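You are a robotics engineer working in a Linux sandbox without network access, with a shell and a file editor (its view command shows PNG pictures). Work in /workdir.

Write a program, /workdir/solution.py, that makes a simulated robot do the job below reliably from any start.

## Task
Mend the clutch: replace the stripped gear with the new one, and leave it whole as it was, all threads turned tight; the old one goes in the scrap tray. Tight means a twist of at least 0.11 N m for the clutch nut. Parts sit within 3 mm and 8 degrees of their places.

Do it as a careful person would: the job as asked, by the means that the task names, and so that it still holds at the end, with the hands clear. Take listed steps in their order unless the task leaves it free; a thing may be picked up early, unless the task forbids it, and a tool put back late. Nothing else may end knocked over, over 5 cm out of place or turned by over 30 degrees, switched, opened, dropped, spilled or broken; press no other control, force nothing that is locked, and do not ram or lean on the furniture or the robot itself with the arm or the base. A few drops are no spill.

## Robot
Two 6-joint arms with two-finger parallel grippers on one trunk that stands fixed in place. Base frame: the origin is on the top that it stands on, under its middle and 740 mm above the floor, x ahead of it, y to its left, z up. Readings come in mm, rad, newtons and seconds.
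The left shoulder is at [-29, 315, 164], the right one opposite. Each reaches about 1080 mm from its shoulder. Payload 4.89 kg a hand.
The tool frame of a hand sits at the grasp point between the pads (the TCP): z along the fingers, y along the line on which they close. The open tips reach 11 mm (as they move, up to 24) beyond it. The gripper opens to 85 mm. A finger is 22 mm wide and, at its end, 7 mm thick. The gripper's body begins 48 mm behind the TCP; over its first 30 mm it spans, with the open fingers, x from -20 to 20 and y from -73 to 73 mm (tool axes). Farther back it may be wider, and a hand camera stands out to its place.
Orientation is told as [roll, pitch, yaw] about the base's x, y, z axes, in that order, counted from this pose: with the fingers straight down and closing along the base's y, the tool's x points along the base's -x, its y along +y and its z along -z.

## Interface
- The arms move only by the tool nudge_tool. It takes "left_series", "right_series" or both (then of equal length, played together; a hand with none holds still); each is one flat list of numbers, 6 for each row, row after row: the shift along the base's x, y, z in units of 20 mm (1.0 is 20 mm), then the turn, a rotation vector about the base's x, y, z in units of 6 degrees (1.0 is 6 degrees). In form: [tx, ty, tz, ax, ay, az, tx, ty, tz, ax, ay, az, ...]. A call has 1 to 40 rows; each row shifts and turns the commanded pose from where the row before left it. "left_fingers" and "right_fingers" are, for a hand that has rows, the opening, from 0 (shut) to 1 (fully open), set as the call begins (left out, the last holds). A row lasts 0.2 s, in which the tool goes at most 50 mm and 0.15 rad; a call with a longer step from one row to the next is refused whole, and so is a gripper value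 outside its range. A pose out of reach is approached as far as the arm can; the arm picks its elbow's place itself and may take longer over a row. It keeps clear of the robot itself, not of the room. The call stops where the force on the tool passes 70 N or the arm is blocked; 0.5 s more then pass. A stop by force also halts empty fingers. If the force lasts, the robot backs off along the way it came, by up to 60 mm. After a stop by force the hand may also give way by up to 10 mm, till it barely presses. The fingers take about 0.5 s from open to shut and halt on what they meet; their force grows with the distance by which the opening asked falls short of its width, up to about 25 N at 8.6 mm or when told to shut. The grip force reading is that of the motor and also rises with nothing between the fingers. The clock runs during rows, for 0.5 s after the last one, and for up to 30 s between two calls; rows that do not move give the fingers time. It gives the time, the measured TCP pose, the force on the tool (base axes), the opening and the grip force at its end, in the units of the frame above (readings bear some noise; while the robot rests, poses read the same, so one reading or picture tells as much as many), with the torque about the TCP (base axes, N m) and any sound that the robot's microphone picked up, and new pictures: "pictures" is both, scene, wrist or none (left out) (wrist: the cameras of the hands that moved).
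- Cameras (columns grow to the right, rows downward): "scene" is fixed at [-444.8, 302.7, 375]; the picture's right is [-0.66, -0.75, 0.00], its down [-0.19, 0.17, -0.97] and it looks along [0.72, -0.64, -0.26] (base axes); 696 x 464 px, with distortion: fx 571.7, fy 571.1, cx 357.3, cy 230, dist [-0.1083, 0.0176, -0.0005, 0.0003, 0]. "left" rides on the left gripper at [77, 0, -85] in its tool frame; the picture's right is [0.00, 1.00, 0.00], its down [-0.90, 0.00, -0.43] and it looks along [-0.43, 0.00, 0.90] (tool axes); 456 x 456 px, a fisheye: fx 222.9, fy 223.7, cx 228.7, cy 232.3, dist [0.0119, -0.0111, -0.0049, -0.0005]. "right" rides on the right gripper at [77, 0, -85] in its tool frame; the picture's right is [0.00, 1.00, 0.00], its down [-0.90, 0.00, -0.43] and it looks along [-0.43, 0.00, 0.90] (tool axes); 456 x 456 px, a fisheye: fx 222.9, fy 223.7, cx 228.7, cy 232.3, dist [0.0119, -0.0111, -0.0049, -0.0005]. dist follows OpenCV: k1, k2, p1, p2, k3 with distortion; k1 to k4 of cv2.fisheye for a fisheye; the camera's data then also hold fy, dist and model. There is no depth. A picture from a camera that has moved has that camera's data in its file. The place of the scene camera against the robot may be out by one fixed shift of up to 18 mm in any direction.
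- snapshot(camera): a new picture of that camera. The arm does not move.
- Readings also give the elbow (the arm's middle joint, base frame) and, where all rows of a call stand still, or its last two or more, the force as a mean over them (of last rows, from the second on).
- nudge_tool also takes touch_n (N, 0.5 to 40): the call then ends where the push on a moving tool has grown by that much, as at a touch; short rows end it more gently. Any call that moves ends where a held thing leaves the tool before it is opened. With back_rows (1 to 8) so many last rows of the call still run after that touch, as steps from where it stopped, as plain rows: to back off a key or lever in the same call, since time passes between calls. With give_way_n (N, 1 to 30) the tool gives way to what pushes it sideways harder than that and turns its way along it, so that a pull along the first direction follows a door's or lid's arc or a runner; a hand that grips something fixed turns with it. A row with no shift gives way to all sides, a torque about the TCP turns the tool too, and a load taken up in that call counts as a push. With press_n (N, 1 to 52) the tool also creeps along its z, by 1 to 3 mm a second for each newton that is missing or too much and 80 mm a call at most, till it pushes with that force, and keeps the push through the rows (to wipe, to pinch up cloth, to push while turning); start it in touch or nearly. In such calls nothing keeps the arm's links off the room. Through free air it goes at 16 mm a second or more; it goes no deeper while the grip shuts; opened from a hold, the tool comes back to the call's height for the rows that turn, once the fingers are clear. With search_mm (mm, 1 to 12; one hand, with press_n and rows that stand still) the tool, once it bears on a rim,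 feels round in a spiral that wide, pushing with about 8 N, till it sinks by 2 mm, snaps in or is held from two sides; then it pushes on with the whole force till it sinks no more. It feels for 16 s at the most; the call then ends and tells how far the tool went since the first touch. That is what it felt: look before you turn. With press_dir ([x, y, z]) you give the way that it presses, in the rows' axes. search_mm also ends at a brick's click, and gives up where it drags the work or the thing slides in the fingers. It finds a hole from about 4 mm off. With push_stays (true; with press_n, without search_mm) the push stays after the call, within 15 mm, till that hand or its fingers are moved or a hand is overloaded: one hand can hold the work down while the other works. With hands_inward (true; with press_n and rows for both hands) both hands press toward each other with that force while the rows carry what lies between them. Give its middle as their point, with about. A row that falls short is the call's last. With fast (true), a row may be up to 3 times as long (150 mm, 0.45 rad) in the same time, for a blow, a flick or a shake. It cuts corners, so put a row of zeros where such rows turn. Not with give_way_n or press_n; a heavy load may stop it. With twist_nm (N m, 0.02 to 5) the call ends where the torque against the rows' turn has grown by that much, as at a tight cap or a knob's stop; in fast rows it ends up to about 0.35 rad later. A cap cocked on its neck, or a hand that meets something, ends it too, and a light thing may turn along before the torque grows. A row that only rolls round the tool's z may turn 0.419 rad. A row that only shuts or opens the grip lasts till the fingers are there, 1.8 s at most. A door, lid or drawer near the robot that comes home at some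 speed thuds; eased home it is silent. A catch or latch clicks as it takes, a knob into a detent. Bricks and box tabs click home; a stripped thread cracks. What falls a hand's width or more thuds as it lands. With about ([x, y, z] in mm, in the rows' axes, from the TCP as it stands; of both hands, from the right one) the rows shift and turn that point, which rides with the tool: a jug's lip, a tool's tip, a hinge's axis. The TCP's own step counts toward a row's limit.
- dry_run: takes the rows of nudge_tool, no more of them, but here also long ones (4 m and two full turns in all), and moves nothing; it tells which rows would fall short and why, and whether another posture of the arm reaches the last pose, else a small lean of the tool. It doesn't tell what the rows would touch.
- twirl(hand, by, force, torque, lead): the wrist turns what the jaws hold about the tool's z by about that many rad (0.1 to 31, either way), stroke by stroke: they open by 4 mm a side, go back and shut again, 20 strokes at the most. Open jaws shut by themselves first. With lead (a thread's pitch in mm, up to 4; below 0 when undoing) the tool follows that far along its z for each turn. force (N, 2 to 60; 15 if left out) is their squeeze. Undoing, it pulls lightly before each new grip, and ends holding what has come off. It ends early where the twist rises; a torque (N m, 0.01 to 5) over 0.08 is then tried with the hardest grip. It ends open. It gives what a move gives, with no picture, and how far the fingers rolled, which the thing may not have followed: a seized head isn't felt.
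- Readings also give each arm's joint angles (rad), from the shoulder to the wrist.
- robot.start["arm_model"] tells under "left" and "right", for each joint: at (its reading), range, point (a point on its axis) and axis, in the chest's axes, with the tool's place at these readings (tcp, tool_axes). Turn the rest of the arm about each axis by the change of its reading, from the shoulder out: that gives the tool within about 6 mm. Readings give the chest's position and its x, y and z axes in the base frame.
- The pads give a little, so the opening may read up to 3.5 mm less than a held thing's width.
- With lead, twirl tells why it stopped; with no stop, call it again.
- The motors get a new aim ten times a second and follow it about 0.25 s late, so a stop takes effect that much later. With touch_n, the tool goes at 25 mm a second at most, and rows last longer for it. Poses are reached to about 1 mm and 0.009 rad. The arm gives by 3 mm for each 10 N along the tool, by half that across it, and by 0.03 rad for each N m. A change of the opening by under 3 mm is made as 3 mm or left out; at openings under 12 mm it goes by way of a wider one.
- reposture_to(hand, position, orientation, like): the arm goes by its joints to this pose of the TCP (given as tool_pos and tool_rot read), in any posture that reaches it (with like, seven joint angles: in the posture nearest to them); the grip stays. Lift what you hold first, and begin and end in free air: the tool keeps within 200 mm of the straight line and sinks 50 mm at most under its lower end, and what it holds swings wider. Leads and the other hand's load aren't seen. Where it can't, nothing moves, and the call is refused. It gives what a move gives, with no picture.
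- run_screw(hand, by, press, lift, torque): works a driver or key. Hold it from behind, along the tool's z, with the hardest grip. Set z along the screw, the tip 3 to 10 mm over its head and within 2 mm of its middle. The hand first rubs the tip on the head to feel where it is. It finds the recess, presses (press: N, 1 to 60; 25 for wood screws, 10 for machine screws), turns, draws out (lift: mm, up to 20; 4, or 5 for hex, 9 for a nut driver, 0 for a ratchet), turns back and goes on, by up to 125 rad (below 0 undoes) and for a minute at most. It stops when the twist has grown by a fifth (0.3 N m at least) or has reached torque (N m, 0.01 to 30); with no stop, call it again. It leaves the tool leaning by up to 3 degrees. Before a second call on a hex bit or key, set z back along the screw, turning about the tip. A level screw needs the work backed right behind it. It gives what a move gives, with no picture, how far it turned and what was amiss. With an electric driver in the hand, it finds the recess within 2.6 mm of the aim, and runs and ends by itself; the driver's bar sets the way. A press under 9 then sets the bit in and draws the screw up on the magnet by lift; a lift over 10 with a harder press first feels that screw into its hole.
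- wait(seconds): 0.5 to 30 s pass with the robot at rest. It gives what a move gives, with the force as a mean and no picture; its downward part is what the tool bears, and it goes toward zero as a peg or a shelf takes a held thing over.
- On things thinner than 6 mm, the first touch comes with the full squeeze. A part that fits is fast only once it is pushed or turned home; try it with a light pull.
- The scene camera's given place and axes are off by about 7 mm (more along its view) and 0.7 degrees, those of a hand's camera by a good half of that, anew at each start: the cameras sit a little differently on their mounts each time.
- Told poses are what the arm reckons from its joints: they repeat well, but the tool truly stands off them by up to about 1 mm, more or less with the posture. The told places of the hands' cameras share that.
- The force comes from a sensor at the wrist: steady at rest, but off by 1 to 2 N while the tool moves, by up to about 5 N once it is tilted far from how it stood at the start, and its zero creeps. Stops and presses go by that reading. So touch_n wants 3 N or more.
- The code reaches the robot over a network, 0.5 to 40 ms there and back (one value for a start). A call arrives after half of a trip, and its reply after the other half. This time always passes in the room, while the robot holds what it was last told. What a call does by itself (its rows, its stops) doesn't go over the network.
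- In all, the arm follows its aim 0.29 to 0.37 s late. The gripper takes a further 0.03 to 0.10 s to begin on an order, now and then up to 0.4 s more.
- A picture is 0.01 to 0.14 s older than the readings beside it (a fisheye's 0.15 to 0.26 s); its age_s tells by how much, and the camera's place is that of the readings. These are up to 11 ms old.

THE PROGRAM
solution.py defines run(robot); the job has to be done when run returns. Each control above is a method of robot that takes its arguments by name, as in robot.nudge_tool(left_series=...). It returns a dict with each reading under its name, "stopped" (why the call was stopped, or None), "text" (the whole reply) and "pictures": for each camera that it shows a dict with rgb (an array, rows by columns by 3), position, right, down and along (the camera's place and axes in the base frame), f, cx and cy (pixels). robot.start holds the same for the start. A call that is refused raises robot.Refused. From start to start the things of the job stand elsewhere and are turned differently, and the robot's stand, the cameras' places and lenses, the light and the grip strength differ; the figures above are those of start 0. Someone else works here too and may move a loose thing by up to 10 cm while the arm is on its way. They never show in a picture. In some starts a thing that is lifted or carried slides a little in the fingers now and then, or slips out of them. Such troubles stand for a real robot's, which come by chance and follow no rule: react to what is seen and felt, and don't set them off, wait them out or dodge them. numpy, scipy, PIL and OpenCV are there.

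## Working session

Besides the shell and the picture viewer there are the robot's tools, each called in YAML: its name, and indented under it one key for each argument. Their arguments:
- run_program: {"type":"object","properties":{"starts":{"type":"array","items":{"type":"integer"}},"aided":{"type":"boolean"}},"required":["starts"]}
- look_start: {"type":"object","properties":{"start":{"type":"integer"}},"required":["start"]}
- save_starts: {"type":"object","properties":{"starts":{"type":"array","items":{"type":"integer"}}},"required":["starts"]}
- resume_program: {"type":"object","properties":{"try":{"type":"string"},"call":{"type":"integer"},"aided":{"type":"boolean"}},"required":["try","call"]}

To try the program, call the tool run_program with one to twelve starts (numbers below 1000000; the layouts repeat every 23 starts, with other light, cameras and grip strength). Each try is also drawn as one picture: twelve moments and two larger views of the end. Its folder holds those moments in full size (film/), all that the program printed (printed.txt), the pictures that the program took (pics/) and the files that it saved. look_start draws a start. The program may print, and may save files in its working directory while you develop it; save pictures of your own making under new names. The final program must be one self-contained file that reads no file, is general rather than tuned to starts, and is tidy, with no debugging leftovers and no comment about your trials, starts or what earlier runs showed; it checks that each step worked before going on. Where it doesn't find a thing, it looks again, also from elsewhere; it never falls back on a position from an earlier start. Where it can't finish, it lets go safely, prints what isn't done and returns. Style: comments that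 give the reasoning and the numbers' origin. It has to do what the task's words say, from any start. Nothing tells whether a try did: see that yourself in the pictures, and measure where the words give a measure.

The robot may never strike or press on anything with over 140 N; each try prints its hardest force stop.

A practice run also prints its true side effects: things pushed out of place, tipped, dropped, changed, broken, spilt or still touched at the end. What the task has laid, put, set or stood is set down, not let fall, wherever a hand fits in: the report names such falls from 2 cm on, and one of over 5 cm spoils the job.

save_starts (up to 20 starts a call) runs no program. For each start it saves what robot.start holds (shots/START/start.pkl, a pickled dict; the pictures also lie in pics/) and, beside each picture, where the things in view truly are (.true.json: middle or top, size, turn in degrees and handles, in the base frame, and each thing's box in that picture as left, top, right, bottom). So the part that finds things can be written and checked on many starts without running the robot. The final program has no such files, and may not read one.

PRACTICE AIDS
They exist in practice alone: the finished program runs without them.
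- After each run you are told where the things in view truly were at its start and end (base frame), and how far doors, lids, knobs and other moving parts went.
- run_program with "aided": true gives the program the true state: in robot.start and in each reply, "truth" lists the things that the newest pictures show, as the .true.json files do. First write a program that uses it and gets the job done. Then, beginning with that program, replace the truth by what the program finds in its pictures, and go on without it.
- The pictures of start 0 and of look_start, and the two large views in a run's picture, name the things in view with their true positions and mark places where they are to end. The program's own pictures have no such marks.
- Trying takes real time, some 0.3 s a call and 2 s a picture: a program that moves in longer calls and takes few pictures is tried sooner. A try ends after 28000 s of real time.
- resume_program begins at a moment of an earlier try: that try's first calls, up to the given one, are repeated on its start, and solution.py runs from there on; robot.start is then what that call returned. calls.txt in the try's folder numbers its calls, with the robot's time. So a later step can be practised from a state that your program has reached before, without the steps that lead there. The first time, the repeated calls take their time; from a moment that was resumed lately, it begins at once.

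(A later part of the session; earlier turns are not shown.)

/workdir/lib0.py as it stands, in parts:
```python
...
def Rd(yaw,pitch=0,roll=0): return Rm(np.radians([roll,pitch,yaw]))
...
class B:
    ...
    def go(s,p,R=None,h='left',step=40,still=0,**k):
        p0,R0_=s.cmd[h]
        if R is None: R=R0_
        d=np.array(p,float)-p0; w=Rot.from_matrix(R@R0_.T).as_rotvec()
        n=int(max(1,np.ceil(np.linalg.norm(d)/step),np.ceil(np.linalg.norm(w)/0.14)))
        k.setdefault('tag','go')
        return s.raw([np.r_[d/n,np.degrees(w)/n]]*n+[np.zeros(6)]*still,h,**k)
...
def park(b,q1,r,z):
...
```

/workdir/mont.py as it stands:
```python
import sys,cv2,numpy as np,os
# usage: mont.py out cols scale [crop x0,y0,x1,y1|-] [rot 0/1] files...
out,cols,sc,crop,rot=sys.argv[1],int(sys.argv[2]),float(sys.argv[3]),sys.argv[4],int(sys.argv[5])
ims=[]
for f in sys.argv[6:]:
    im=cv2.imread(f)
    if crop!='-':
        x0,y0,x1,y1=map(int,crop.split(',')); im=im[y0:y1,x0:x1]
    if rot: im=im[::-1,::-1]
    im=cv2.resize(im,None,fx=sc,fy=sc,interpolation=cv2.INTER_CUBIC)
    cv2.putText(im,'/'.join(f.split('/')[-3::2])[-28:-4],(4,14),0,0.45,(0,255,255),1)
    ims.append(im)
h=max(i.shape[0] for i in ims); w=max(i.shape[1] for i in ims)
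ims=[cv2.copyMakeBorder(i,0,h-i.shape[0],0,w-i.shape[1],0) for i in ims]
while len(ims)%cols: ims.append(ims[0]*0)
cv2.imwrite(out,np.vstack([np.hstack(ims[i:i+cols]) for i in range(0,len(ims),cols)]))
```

resume_program:
  try: "runs/016_start0"
  call: 454
  aided: true

```text
start 0: the program ran to its end; ended at 716 s after 33 calls; force stops 0; side effects: none; picture: runs/018_start0/film.png
truly, at the start (base frame, mm): drive unit middle [109.0, -219.0, 51.0], turned -76.0 degrees; new gear middle [155.0, -342.0, 17.0], turned -84.0 degrees; pressure plate middle [109.0, -221.0, 71.0], turned -76.0 degrees; clutch spring middle [109.0, -221.0, 85.0], turned -76.0 degrees; clutch nut middle [109.0, -221.0, 98.0], turned -76.0 degrees; stripped gear middle [109.0, -221.0, 62.0], turned -76.0 degrees; scrap tray top [200.0, -25.0, 4.0], turned -90.0 degrees; leaflet middle [382.0, -156.0, 133.0], turned -87.0 degrees; scrap tray middle [200.0, -25.0, 11.0], turned -90.0 degrees
truly, at the end (base frame, mm): drive unit middle [114.0, -220.0, 51.0], turned -77.0 degrees; new gear middle [114.0, -222.0, 61.0], turned -13.0 degrees; pressure plate middle [115.0, -222.0, 71.0], turned -78.0 degrees; clutch spring middle [115.0, -222.0, 85.0], turned -79.0 degrees; clutch nut middle [114.0, -222.0, 98.0], turned -101.0 degrees; stripped gear middle [205.0, -24.0, 8.0], turned -73.0 degrees; scrap tray top [203.0, -25.0, 4.0], turned -90.0 degrees; gear stand middle [155.0, -342.0, 9.0], turned -84.0 degrees; scrap tray middle [203.0, -25.0, 11.0], turned -90.0 degrees; leaflet middle [382.0, -156.0, 133.0], turned -87.0 degrees
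5, -0.951] F [-5.8, 9.7, 50.7] T [0.3, 0.4, 0.26] w 0.0 15.3 q7 0.333 ['left_still pressing with: 50']
   avg [108.6, -222.9, 128.7] [-5.3, 7.1, 49.1] [0.3, 0.41, 0.11] 0.0
         unit [111.0, -220.0, 51.0] -74.0 nut [112.0, -222.0, 98.0] rel -11.0
t t 699.3 [108.7, -222.8, 128.7] [-0.007, -0.007, -1.053] F [-7.0, 4.7, 46.7] T [0.4, 0.37, 0.26] w 0.0 15.3 q7 0.232 ['left_still pressing with: 50']
   avg [108.8, -222.8, 128.7] [-6.6, 6.3, 47.7] [0.19, 0.33, 0.15] 0.0
         unit [112.0, -220.0, 51.0] -74.0 nut [112.0, -222.0, 98.0] rel -15.0
t t 702.1 [109.7, -223.0, 128.8] [-0.004, -0.009, -1.154] F [-4.1, 7.3, 50.1] T [0.25, 0.23, 0.24] w 0.0 14.9 q7 0.129 ['left_still pressing with: 50']
   avg [109.7, -223.0, 128.8] [-4.1, 7.0, 50.3] [0.32, 0.21, 0.24] 0.0
         unit [112.0, -221.0, 51.0] -76.0 nut [113.0, -222.0, 98.0] rel -18.0
t t 705.2 [109.8, -222.8, 128.8] [-0.005, -0.009, -1.263] F [-4.6, 7.1, 49.9] T [0.34, 0.21, 0.18] w 0.0 15.1 q7 0.019 ['left_still pressing with: 50']
   avg [110.0, -222.6, 128.8] [-3.9, 7.7, 49.5] [0.26, 0.2, 0.16] 0.0
         unit [113.0, -221.0, 51.0] -76.0 nut [113.0, -223.0, 98.0] rel -23.0
t t 708.0 [109.7, -223.2, 128.8] [-0.002, -0.005, -1.363] F [-3.8, 9.0, 52.5] T [0.33, 0.3, 0.27] w 0.0 15.0 q7 -0.08 ['left_still pressing with: 50']
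   avg [109.4, -223.2, 128.8] [-4.0, 7.1, 50.8] [0.32, 0.36, 0.25] 0.0
         unit [113.0, -221.0, 51.0] -76.0 nut [113.0, -223.0, 98.0] rel -24.0
t t 710.9 [109.2, -223.5, 128.8] [0.0, -0.009, -1.468] F [-4.9, 6.8, 50.3] T [0.27, 0.23, 0.24] w 0.0 14.6 q7 -0.182 ['left_still pressing with: 50']
   avg [109.1, -223.6, 128.5] [-5.6, 5.9, 50.1] [0.32, 0.24, 0.17] 0.0
         unit [113.0, -221.0, 51.0] -76.0 nut [113.0, -223.0, 98.0] rel -25.0
t t 713.7 [108.9, -223.7, 128.5] [0.0, -0.008, -1.578] F [-6.5, 3.9, 49.8] T [0.23, 0.27, 0.29] w 0.0 14.9 q7 -0.293 ['left_still pressing with: 50']
   avg [108.8, -223.8, 128.5] [-7.0, 3.8, 50.1] [0.18, 0.24, 0.02] 0.0
         unit [113.0, -221.0, 51.0] -77.0 nut [114.0, -223.0, 98.0] rel -24.0
go t 716.5 [110.3, -220.5, 135.6] [-0.002, 0.004, -1.583] F [0.7, 0.2, 0.2] T [-0.02, 0.1, -0.02] w 0.0 18.6 q7 -0.3 
       [('drive unit', [114.0, -220.0, 51.0], -77.0, 0), ('new gear', [114.0, -222.0, 61.0], -13.0, 0), ('pressure plate', [115.0, -222.0, 71.0], -78.0, 0), ('clutch spring', [115.0, -222.0, 85.0], -79.0, 0), ('clutch nut', [114.0, -222.0, 98.0], -101.0, 0), ('stripped gear', [205.0, -24.0, 8.0], -73.0, 0)]
real 86.54810070991516
```

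```bash
cd /workdir && cut -c1-170 runs/018_start0/printed.txt | head -70
```

```text
grip t 670.1 [110.8, -220.8, 138.3] [-0.002, -0.002, 1.067] F [0.42, 0.2, 0.31] T [0.0, 0.08, -0.01] w 0.0 18.5 q7 2.349 
go t 673.1 [111.0, -221.0, 128.8] [0.0, -0.002, 1.067] F [1.2, 0.7, 2.7] T [-0.02, 0.23, 0.0] w 0.0 19.1 q7 2.349 ["stopped in row 12 (left hand): the force on the tool c
   avg [111.0, -220.9, 128.8] [1.3, 0.3, 1.3] [-0.05, 0.19, 0.02] 0.0
press t 675.9 [111.0, -221.2, 128.7] [-0.002, -0.002, 1.067] F [-0.05, 5.33, 20.63] T [0.14, 0.24, 0.01] w 0.0 15.1 q7 2.349 
t t 678.2 [110.6, -221.1, 128.5] [-0.003, -0.002, -0.323] F [-1.4, 8.3, 29.3] T [0.17, 0.12, 0.03] w 0.0 14.5 q7 0.958 
         unit [111.0, -219.0, 51.0] -73.0 nut [111.0, -221.0, 98.0] rel 22.0
press t 679.5 [110.6, -221.4, 128.5] [-0.005, -0.003, -0.325] F [-2.38, 12.58, 44.87] T [0.32, 0.21, 0.0] w 0.0 15.4 q7 0.956 ['left_still pressing with: 50']
   avg [110.5, -222.0, 128.7] [-2.2, 13.0, 50.1] [0.32, 0.2, 0.01] 0.0
t t 682.3 [110.4, -222.0, 128.7] [-0.009, -0.005, -0.43] F [-0.8, 11.7, 48.7] T [0.36, 0.25, 0.06] w 0.0 14.8 q7 0.853 ['left_still pressing with: 50']
   avg [110.5, -222.2, 128.7] [-0.5, 11.8, 50.9] [0.39, 0.26, -0.01] 0.0
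         unit [111.0, -219.0, 51.0] -73.0 nut [111.0, -221.0, 98.0] rel 16.0
t t 685.1 [110.5, -222.3, 128.6] [-0.005, -0.002, -0.535] F [-2.8, 9.0, 51.4] T [0.38, 0.21, 0.02] w 0.0 15.2 q7 0.745 ['left_still pressing with: 50']
   avg [110.6, -222.4, 128.6] [-2.2, 8.7, 51.1] [0.35, 0.18, 0.03] 0.0
         unit [111.0, -220.0, 51.0] -73.0 nut [111.0, -221.0, 98.0] rel 11.0
t t 688.0 [110.4, -222.5, 128.6] [-0.004, -0.004, -0.637] F [-2.8, 7.6, 48.4] T [0.41, 0.26, 0.03] w 0.0 15.0 q7 0.646 ['left_still pressing with: 50']
   avg [110.4, -222.5, 128.7] [-2.4, 7.3, 47.4] [0.32, 0.1, -0.03] 0.0
         unit [111.0, -220.0, 51.0] -74.0 nut [111.0, -222.0, 98.0] rel 6.0
t t 690.8 [109.9, -222.5, 128.5] [-0.005, -0.003, -0.738] F [-3.2, 9.7, 51.9] T [0.19, 0.17, 0.1] w 0.0 15.2 q7 0.545 ['left_still pressing with: 50']
   avg [109.9, -222.6, 128.5] [-3.1, 8.3, 51.1] [0.25, 0.27, -0.02] 0.0
         unit [111.0, -220.0, 51.0] -74.0 nut [111.0, -222.0, 98.0] rel 0.0
t t 693.7 [109.4, -222.7, 128.5] [-0.007, -0.003, -0.841] F [-7.0, 9.1, 50.6] T [0.33, 0.29, 0.2] w 0.0 15.1 q7 0.442 ['left_still pressing with: 50']
   avg [109.0, -222.8, 128.7] [-7.3, 8.9, 51.0] [0.23, 0.38, 0.08] 0.0
         unit [111.0, -220.0, 51.0] -74.0 nut [112.0, -222.0, 98.0] rel -5.0
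t t 696.5 [108.8, -222.7, 128.7] [-0.007, -0.005, -0.951] F [-5.8, 9.7, 50.7] T [0.3, 0.4, 0.26] w 0.0 15.3 q7 0.333 ['left_still pressing with: 50']
   avg [108.6, -222.9, 128.7] [-5.3, 7.1, 49.1] [0.3, 0.41, 0.11] 0.0
         unit [111.0, -220.0, 51.0] -74.0 nut [112.0, -222.0, 98.0] rel -11.0
t t 699.3 [108.7, -222.8, 128.7] [-0.007, -0.007, -1.053] F [-7.0, 4.7, 46.7] T [0.4, 0.37, 0.26] w 0.0 15.3 q7 0.232 ['left_still pressing with: 50']
   avg [108.8, -222.8, 128.7] [-6.6, 6.3, 47.7] [0.19, 0.33, 0.15] 0.0
         unit [112.0, -220.0, 51.0] -74.0 nut [112.0, -222.0, 98.0] rel -15.0
t t 702.1 [109.7, -223.0, 128.8] [-0.004, -0.009, -1.154] F [-4.1, 7.3, 50.1] T [0.25, 0.23, 0.24] w 0.0 14.9 q7 0.129 ['left_still pressing with: 50']
   avg [109.7, -223.0, 128.8] [-4.1, 7.0, 50.3] [0.32, 0.21, 0.24] 0.0
         unit [112.0, -221.0, 51.0] -76.0 nut [113.0, -222.0, 98.0] rel -18.0
t t 705.2 [109.8, -222.8, 128.8] [-0.005, -0.009, -1.263] F [-4.6, 7.1, 49.9] T [0.34, 0.21, 0.18] w 0.0 15.1 q7 0.019 ['left_still pressing with: 50']
   avg [110.0, -222.6, 128.8] [-3.9, 7.7, 49.5] [0.26, 0.2, 0.16] 0.0
         unit [113.0, -221.0, 51.0] -76.0 nut [113.0, -223.0, 98.0] rel -23.0
t t 708.0 [109.7, -223.2, 128.8] [-0.002, -0.005, -1.363] F [-3.8, 9.0, 52.5] T [0.33, 0.3, 0.27] w 0.0 15.0 q7 -0.08 ['left_still pressing with: 50']
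   avg [109.4, -223.2, 128.8] [-4.0, 7.1, 50.8] [0.32, 0.36, 0.25] 0.0
         unit [113.0, -221.0, 51.0] -76.0 nut [113.0, -223.0, 98.0] rel -24.0
t t 710.9 [109.2, -223.5, 128.8] [0.0, -0.009, -1.468] F [-4.9, 6.8, 50.3] T [0.27, 0.23, 0.24] w 0.0 14.6 q7 -0.182 ['left_still pressing with: 50']
   avg [109.1, -223.6, 128.5] [-5.6, 5.9, 50.1] [0.32, 0.24, 0.17] 0.0
         unit [113.0, -221.0, 51.0] -76.0 nut [113.0, -223.0, 98.0] rel -25.0
t t 713.7 [108.9, -223.7, 128.5] [0.0, -0.008, -1.578] F [-6.5, 3.9, 49.8] T [0.23, 0.27, 0.29] w 0.0 14.9 q7 -0.293 ['left_still pressing with: 50']
   avg [108.8, -223.8, 128.5] [-7.0, 3.8, 50.1] [0.18, 0.24, 0.02] 0.0
         unit [113.0, -221.0, 51.0] -77.0 nut [114.0, -223.0, 98.0] rel -24.0
go t 716.5 [110.3, -220.5, 135.6] [-0.002, 0.004, -1.583] F [0.7, 0.2, 0.2] T [-0.02, 0.1, -0.02] w 0.0 18.6 q7 -0.3 
       [('drive unit', [114.0, -220.0, 51.0], -77.0, 0), ('new gear', [114.0, -222.0, 61.0], -13.0, 0), ('pressure plate', [115.0, -222.0, 71.0], -78.0, 0), ('clutch spri
real 86.54810070991516
```

```bash
cd /workdir && for r in 003 004 006 007 010 011 013 018; do echo $r $(ls runs/${r}_start0/pics/*.png | xargs -n1 basename | sed 's/.png//' | tr '\n' ' '); done; python mont.py v/a.jpg 3 1.2 - 1 $(ls runs/003_start0/pics/*left.png | head -6); cat runs/013_start0/pics/419_left.json
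```

```text
003 000_left 000_right 000_scene 005_left 008_left 010_left 012_left 014_left 017_left 019_left 022_left 024_left 025_scene
004 000_left 000_right 000_scene 008_left 011_left 020_left 023_left 026_left 029_left
006 000_left 000_right 000_scene 014_left 016_left 026_left 029_left 039_left 041_left 051_left 054_left 064_left 066_left 076_left 079_left 089_left 091_left 101_left 103_left 113_left 115_left 124_left 127_left 136_left 138_left 148_left 150_left
007 185_left 187_left 191_left 198_left 200_left 204_left 207_left 211_left 218_left 220_left 224_left 226_left 230_left 237_left 239_left 245_left 247_left 251_left 258_left 260_left 264_left 266_left
010 277_left 283_left 292_left 294_left 296_left 298_left 300_left 302_left 304_left
011 305_left 370_left 375_left 380_left 385_left 390_left
013 401_left 413_left 419_left 431_left 437_left 449_left 456_left
018 550_left
{"position": [90.1, -147.2, 179.5], "right": [0.961, 0.2767, 0.0015], "down": [0.2494, -0.8683, 0.4288], "along": [0.1199, -0.4118, -0.9034], "f": 222.9, "cx": 228.7, "cy": 232.3, "fy": 223.7, "dist": [0.0119, -0.0111, -0.0049, -0.0005], "model": "fisheye", "age_s": 0.256}
```

View /workdir/v/a.jpg

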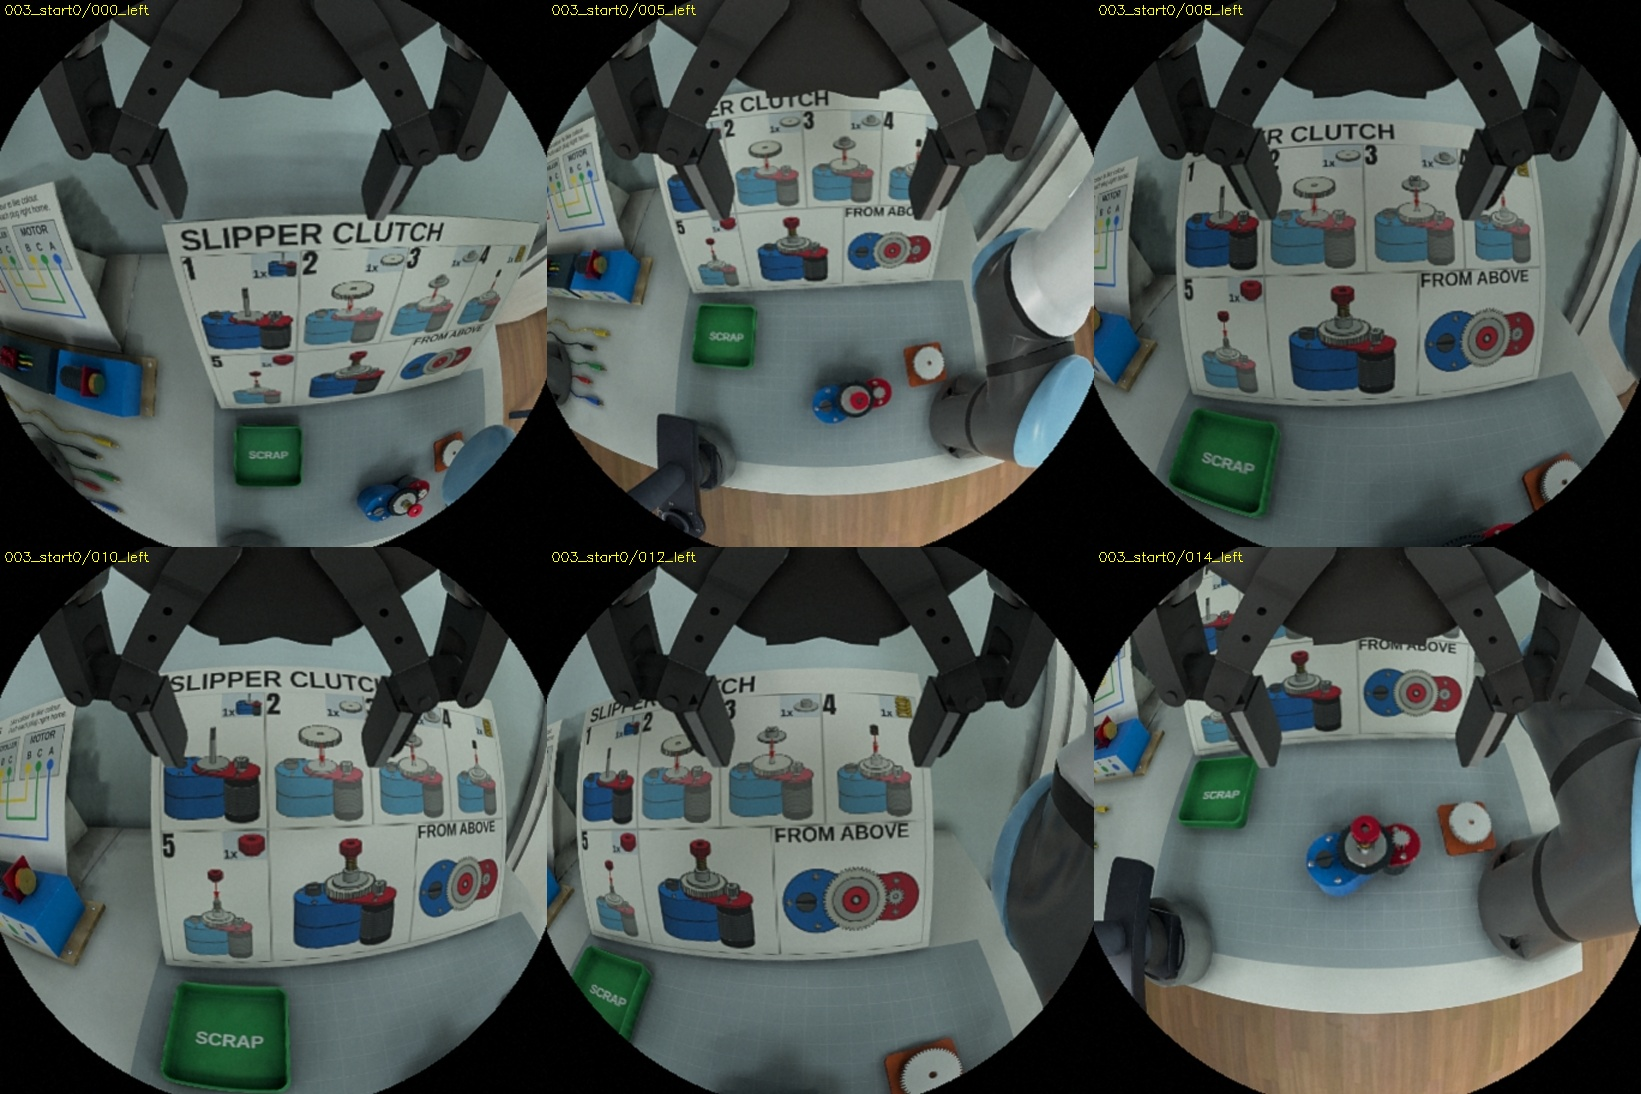

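```bash
cd /workdir && python mont.py v/a.jpg 6 1.25 110,60,346,330 1 $(ls runs/007_start0/pics/*left.png | head -22) runs/013_start0/pics/413_left.png runs/013_start0/pics/431_left.png
```

```text
(no output)
```

View /workdir/v/a.jpg

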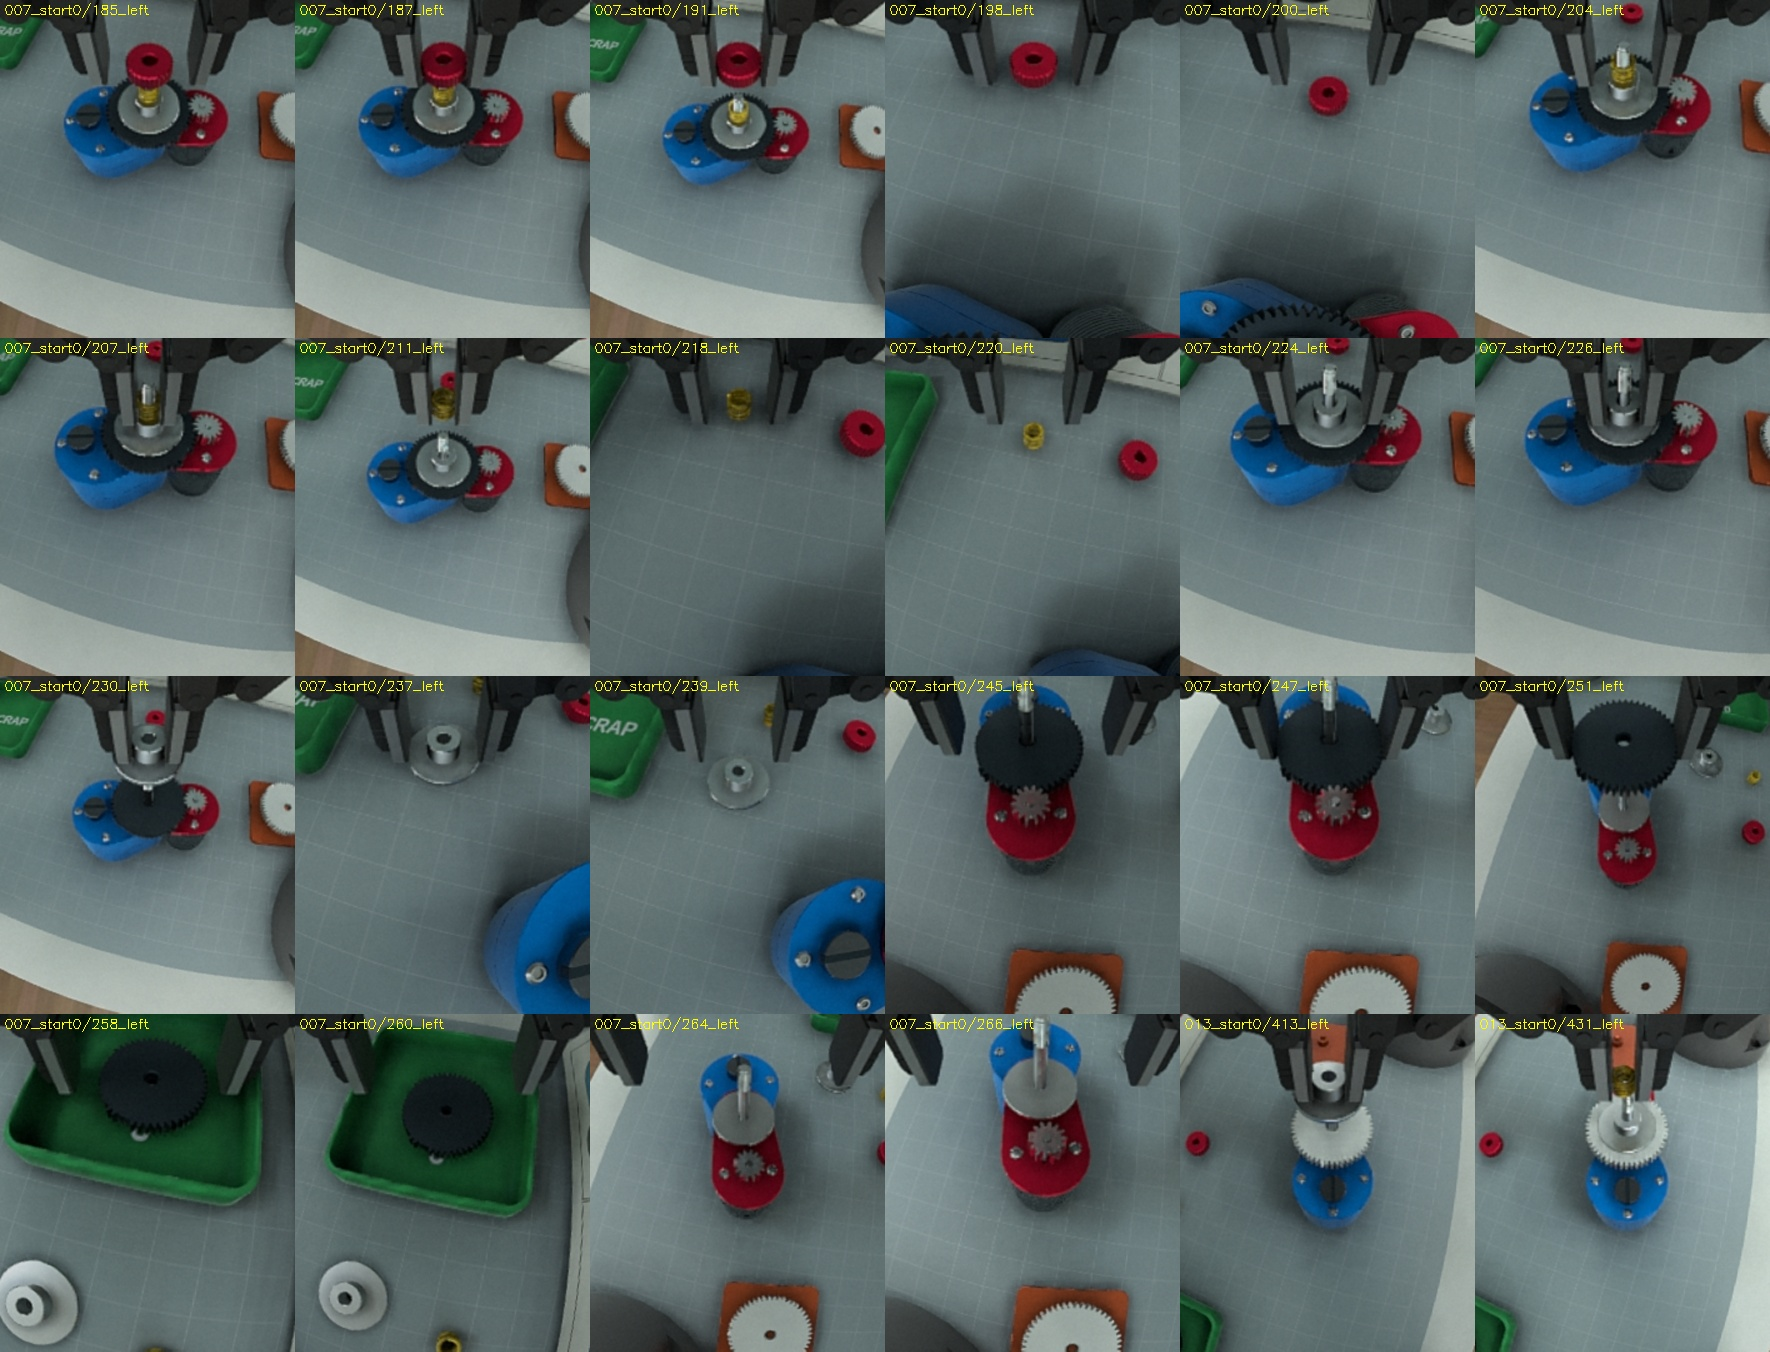

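```bash
cd /workdir && grep -h -o "row[^\"]*short[^\"]*" runs/00[5-9]_start0/printed.txt runs/01[0-2]_start0/printed.txt | cut -c1-300 | sort | uniq -c | sort -rn | head -8; grep -h -m3 "reach" runs/00[5-9]_start0/printed.txt | cut -c1-500 | head; cat > ex.py <<'EOF'
def run(robot):
    b=B(robot)
    park(b,-2.8,650,330)
    b.go([60,-131,200],Rd(-90))
    r=robot.dry_run(left_series=[0,0,-4.,0,0,0]+[0,0,0,0,0,2.5]*11)
    print(r)
    r=robot.dry_run(left_series=[0,0,-4.,0,0,0]+[0,0,0,0,0,-2.5]*8)
    print(r)
    r=robot.dry_run(left_series=[0,0,-4.,0,0,0,-3,-1,0,0,0,0,0,0,-2,0,0,0,3,1,0,0,0,0,0,0,3,0,0,0])
    print(r)
    r=robot.dry_run(left_series=[0,-22,0,0,0,0])
    print(r)
    print(b.last['text'])
EOF
cat lib0.py ex.py > solution.py
```

```text
      2 row 3 (row 3: the arm would meet the robot's body; short by 59.0 mm and 0.0 rad; no clear posture reaches the last pose from here)
      2 row 3 (row 3: the arm would meet the robot's body; short by 52.0 mm and 0.0 rad; no clear posture reaches the last pose from here; it does with the tool turned by [0.192, 0.175, 0.0] rad about the base axes)
      2 row 3 (row 3: the arm would meet the robot's body; short by 15.0 mm and 0.0 rad; no clear posture reaches the last pose from here; it does with the tool turned by [-0.192, -0.175, 0.0] rad about the base axes)
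      1 row 6 (row 6: joint 1 at its end (1 is at the shoulder); short by 13.0 mm and 0.017 rad)', 
      1 row 3 (row 3: the arm would meet the other arm; short by 99.0 mm and 0.0 rad; no clear posture reaches the last pose from here)
      1 row 3 (row 3: the arm would meet the other arm; short by 97.0 mm and 0.0 rad; no clear posture reaches the last pose from here; it does with the tool turned by [-0.262, 0.017, 0.0] rad about the base axes)
      1 row 3 (row 3: the arm would meet the other arm; short by 94.0 mm and 0.0 rad; no clear posture reaches the last pose from here)
      1 row 3 (row 3: the arm would meet the other arm; short by 82.0 mm and 0.0 rad; another posture of the arm reaches the last pose)
go t 7.1 [-243.6, -610.9, 370.5] [-0.002, 0.003, -2.169] F [0.5, -0.4, -0.3] T [0.07, 0.07, 0.03] w 85.3 0.1 q7 -0.792 ['right hand out of reach, approached as far as the arm can: row 6 (row 6: joint 1 at its end (1 is at the shoulder); short by 13.0 mm and 0.017 rad)', "right joints allow a turn about the tool's z of: [3.84, -2.269]"]
{'left hand would fall short: row 2, 3 (row 2: the arm would meet the other a', "left hand would fall short: row 3 (row 3: the arm would meet the robot's bo", 'left hand would fall short: row 2 (row 2: the arm would meet the other arm;', 'left hand would fall short: row 3 (row 3: the arm would meet the other arm;', 'every row is in reach'}
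0 gear [155.0, -342.0] OOOOOOOOOOOOOOOOOOOOOOOOOOOOOOOOO t: row 3 (row 3: the arm would meet the other arm; short by 113.0 mm and 0.0 rad; no clear posture reaches the last pose from here; it does with the tool turned by [-0.262, 0.017, 0.0] rad about the base axes)
1 gear [161.0, -327.0] OOOOOO..OOOOOOXXOOOOOOOOOOOOOOOOO t: row 3 (row 3: the arm would meet the other arm; short by 82.0 mm and 0.0 rad; another posture of the arm reaches the last pose)
7 gear [98.0, -297.0] OOOOOOOOXXOOOOOOOXOOOOOOOOXOOOOOO t: row 3 (row 3: the arm would meet the robot's body; short by 59.0 mm and 0.0 rad; no clear posture reaches the last pose from here)
```

run_program:
  starts: [12]
  aided: true

```text
start 12: the program ran to its end; ended at 13 s after 7 calls; force stops 0; side effects: none; picture: runs/019_start12/film.png
truly, at the start (base frame, mm): drive unit middle [60.0, -130.0, 51.0], turned -74.0 degrees; new gear middle [253.0, -245.0, 17.0], turned -124.0 degrees; pressure plate middle [60.0, -131.0, 71.0], turned -74.0 degrees; clutch spring middle [60.0, -131.0, 85.0], turned -74.0 degrees; clutch nut middle [60.0, -131.0, 98.0], turned -74.0 degrees; stripped gear middle [60.0, -131.0, 62.0], turned -74.0 degrees; scrap tray top [238.0, -102.0, 4.0], turned 98.0 degrees; leaflet middle [429.0, -190.0, 133.0], turned -90.0 degrees; gear stand middle [253.0, -245.0, 9.0], turned -124.0 degrees; scrap tray middle [238.0, -102.0, 11.0], turned 98.0 degrees
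truly, at the end (base frame, mm): drive unit middle [60.0, -130.0, 51.0], turned -74.0 degrees; new gear middle [253.0, -245.0, 17.0], turned -124.0 degrees; pressure plate middle [60.0, -131.0, 71.0], turned -74.0 degrees; clutch spring middle [60.0, -131.0, 85.0], turned -74.0 degrees; clutch nut middle [60.0, -131.0, 98.0], turned -74.0 degrees; stripped gear middle [60.0, -131.0, 62.0], turned -74.0 degrees; scrap tray top [238.0, -102.0, 4.0], turned 98.0 degrees; scrap tray middle [238.0, -102.0, 11.0], turned 98.0 degrees; gear stand middle [253.0, -245.0, 9.0], turned -124.0 degrees; leaflet middle [429.0, -190.0, 133.0], turned -90.0 degrees; blue plug middle [40.0, 253.0, 5.0], turned -90.0 degrees; green plug middle [110.0, 253.0, 5.0], turned -90.0 degrees
meet the other arm; short by 220.0 mm and 0.0 rad; no clear posture reaches the last pose from here)', 'truth': [{'name': 'drive unit', 'centre': [60.0, -130.0, 51.0], 'size': [108.0, 52.0, 101.0], 'yaw': -74.0, 'tilt': 0, 'foot_top_z': [0.0, 101.0]}, {'name': 'new gear', 'centre': [253.0, -245.0, 17.0], 'size': [49.0, 49.0, 7.0], 'yaw': -124.0, 'tilt': 0, 'foot_top_z': [13.0, 20.0]}, {'name': 'pressure plate', 'centre': [60.0, -131.0, 71.0], 'size': [36.0, 36.0, 13.0], 'yaw': -74.0, 'tilt': 0, 'foot_top_z': [65.0, 78.0]}, {'name': 'clutch spring', 'centre': [60.0, -131.0, 85.0], 'size': [11.0, 11.0, 14.0], 'yaw': -74.0, 'tilt': 0, 'foot_top_z': [78.0, 92.0]}, {'name': 'clutch nut', 'centre': [60.0, -131.0, 98.0], 'size': [22.0, 22.0, 13.0], 'yaw': -74.0, 'tilt': 0, 'foot_top_z': [92.0, 105.0]}, {'name': 'stripped gear', 'centre': [60.0, -131.0, 62.0], 'size': [49.0, 49.0, 7.0], 'yaw': -74.0, 'tilt': 0, 'foot_top_z': [58.0, 65.0]}, {'name': 'scrap tray', 'top': [238.0, -102.0, 4.0], 'size': [92.0, 92.0],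 'yaw': 98.0}, {'name': 'scrap tray', 'centre': [238.0, -102.0, 11.0], 'size': [100.0, 100.0, 22.0], 'yaw': 98.0, 'tilt': 0, 'foot_top_z': [0.0, 22.0]}, {'name': 'gear stand', 'centre': [253.0, -245.0, 9.0], 'size': [64.0, 64.0, 17.0], 'yaw': -124.0, 'tilt': 0, 'foot_top_z': [0.0, 17.0]}, {'name': 'leaflet', 'centre': [429.0, -190.0, 133.0], 'size': [420.0, 193.0, 265.0], 'yaw': -90.0, 'tilt': 0, 'foot_top_z': [0.0, 265.0]}, {'name': 'blue plug', 'centre': [40.0, 253.0, 5.0], 'size': [11.0, 11.0, 54.0], 'yaw': -90.0, 'tilt': 90, 'foot_top_z': [0.0, 11.0]}, {'name': 'green plug', 'centre': [110.0, 253.0, 5.0], 'size': [11.0, 11.0, 54.0], 'yaw': -90.0, 'tilt': 90, 'foot_top_z': [0.0, 11.0]}], 'pictures': {}}
time_s: 13.3
left_tool_pos: [60.3, -131.1, 200.0]
left_tool_rot: [0.0, 0.0, -1.571]
left_wrist_force: [0.2, 0.1, -0.3]
left_ft_torque: [-0.01, 0.03, 0.0]
left_grip_width: 85.2
left_grasp_force: 0.0
left_joint angles: [1.325, 0.162, 0.0, 1.777, 1.939, 1.571, -0.246]
left_elbow: [70.2, 350.8, 582.9]
right_tool_pos: [-492.4, -761.9, 328.7]
right_tool_rot: [0.002, -0.005, -2.63]
right_wrist_force: [1.1, -0.3, -0.9]
right_ft_torque: [0.07, 0.14, 0.01]
right_grip_width: 85.2
right_grasp_force: 0.0
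right_joint angles: [-2.796, 0.342, 0.0, 1.213, 1.559, 1.569, -0.166]
right_elbow: [-71.8, -475.2, 563.9]
left joints allow a turn about the tool's z of: [2.793, -3.316]
chest position: [0.0, 0.2, 163.8]
chest axes: [[1.0, 0.0, 0.0], [0.0, 1.0, 0.0], [0.0, 0.0, 1.0]]
```

```bash
cd /workdir && cut -c1-900 runs/019_start12/printed.txt | head -12
```

```text
park t 8.7 [-375.2, -862.3, 324.7] [0.007, 0.0, -2.391] F [0.5, 0.7, -0.1] T [-0.08, 0.08, 0.0] w 85.2 0.0 q7 -0.178 ["right joints allow a turn about the tool's z of: [3.142, -2.793]"]
park t 10.2 [-492.6, -762.0, 328.1] [0.003, -0.003, -2.63] F [0.8, -0.4, -1.3] T [0.05, 0.1, 0.01] w 85.2 0.0 q7 -0.166 ["right joints allow a turn about the tool's z of: [3.142, -2.793]"]
go t 13.3 [60.3, -131.1, 200.0] [0.0, 0.0, -1.571] F [0.2, 0.1, -0.3] T [-0.01, 0.03, 0.0] w 85.2 0.0 q7 -0.246 
{'stopped': None, 'text': 'every row is in reach', 'every row is in reach': '', 'truth': [{'name': 'drive unit', 'centre': [60.0, -130.0, 51.0], 'size': [108.0, 52.0, 101.0], 'yaw': -74.0, 'tilt': 0, 'foot_top_z': [0.0, 101.0]}, {'name': 'new gear', 'centre': [253.0, -245.0, 17.0], 'size': [49.0, 49.0, 7.0], 'yaw': -124.0, 'tilt': 0, 'foot_top_z': [13.0, 20.0]}, {'name': 'pressure plate', 'centre': [60.0, -131.0, 71.0], 'size': [36.0, 36.0, 13.0], 'yaw': -74.0, 'tilt': 0, 'foot_top_z': [65.0, 78.0]}, {'name': 'clutch spring', 'centre': [60.0, -131.0, 85.0], 'size': [11.0, 11.0, 14.0], 'yaw': -74.0, 'tilt': 0, 'foot_top_z': [78.0, 92.0]}, {'name': 'clutch nut', 'centre': [60.0, -131.0, 98.0], 'size': [22.0, 22.0, 13.0], 'yaw': -74.0, 'tilt': 0, 'foot_top_z': [92.0, 105.0]}, {'name': 'stripped gear', 'centre': [60.0, -131.0, 62.0], 'size': [49.0, 49.0, 7.0], 'yaw': -74.0, 'tilt': 0, 'foot_
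{'stopped': None, 'text': 'every row is in reach', 'every row is in reach': '', 'truth': [{'name': 'drive unit', 'centre': [60.0, -130.0, 51.0], 'size': [108.0, 52.0, 101.0], 'yaw': -74.0, 'tilt': 0, 'foot_top_z': [0.0, 101.0]}, {'name': 'new gear', 'centre': [253.0, -245.0, 17.0], 'size': [49.0, 49.0, 7.0], 'yaw': -124.0, 'tilt': 0, 'foot_top_z': [13.0, 20.0]}, {'name': 'pressure plate', 'centre': [60.0, -131.0, 71.0], 'size': [36.0, 36.0, 13.0], 'yaw': -74.0, 'tilt': 0, 'foot_top_z': [65.0, 78.0]}, {'name': 'clutch spring', 'centre': [60.0, -131.0, 85.0], 'size': [11.0, 11.0, 14.0], 'yaw': -74.0, 'tilt': 0, 'foot_top_z': [78.0, 92.0]}, {'name': 'clutch nut', 'centre': [60.0, -131.0, 98.0], 'size': [22.0, 22.0, 13.0], 'yaw': -74.0, 'tilt': 0, 'foot_top_z': [92.0, 105.0]}, {'name': 'stripped gear', 'centre': [60.0, -131.0, 62.0], 'size': [49.0, 49.0, 7.0], 'yaw': -74.0, 'tilt': 0, 'foot_
{'stopped': None, 'text': "left hand would fall short: row 2, 3 (row 2: the arm would meet the robot's body; short by 13.0 mm and 0.0 rad; another posture of the arm reaches the last pose)", 'left hand would fall short': "row 2, 3 (row 2: the arm would meet the robot's body; short by 13.0 mm and 0.0 rad; another posture of the arm reaches the last pose)", 'truth': [{'name': 'drive unit', 'centre': [60.0, -130.0, 51.0], 'size': [108.0, 52.0, 101.0], 'yaw': -74.0, 'tilt': 0, 'foot_top_z': [0.0, 101.0]}, {'name': 'new gear', 'centre': [253.0, -245.0, 17.0], 'size': [49.0, 49.0, 7.0], 'yaw': -124.0, 'tilt': 0, 'foot_top_z': [13.0, 20.0]}, {'name': 'pressure plate', 'centre': [60.0, -131.0, 71.0], 'size': [36.0, 36.0, 13.0], 'yaw': -74.0, 'tilt': 0, 'foot_top_z': [65.0, 78.0]}, {'name': 'clutch spring', 'centre': [60.0, -131.0, 85.0], 'size': [11.0, 11.0, 14.0], 'yaw': -74.0, 'tilt': 0, 'foot
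{'stopped': None, 'text': 'left hand would fall short: row 1 (row 1: the arm would meet the other arm; short by 220.0 mm and 0.0 rad; no clear posture reaches the last pose from here)', 'left hand would fall short': 'row 1 (row 1: the arm would meet the other arm; short by 220.0 mm and 0.0 rad; no clear posture reaches the last pose from here)', 'truth': [{'name': 'drive unit', 'centre': [60.0, -130.0, 51.0], 'size': [108.0, 52.0, 101.0], 'yaw': -74.0, 'tilt': 0, 'foot_top_z': [0.0, 101.0]}, {'name': 'new gear', 'centre': [253.0, -245.0, 17.0], 'size': [49.0, 49.0, 7.0], 'yaw': -124.0, 'tilt': 0, 'foot_top_z': [13.0, 20.0]}, {'name': 'pressure plate', 'centre': [60.0, -131.0, 71.0], 'size': [36.0, 36.0, 13.0], 'yaw': -74.0, 'tilt': 0, 'foot_top_z': [65.0, 78.0]}, {'name': 'clutch spring', 'centre': [60.0, -131.0, 85.0], 'size': [11.0, 11.0, 14.0], 'yaw': -74.0, 'tilt': 0, 'foot_top_z': [
time_s: 13.3
left_tool_pos: [60.3, -131.1, 200.0]
left_tool_rot: [0.0, 0.0, -1.571]
left_wrist_force: [0.2, 0.1, -0.3]
left_ft_torque: [-0.01, 0.03, 0.0]
```

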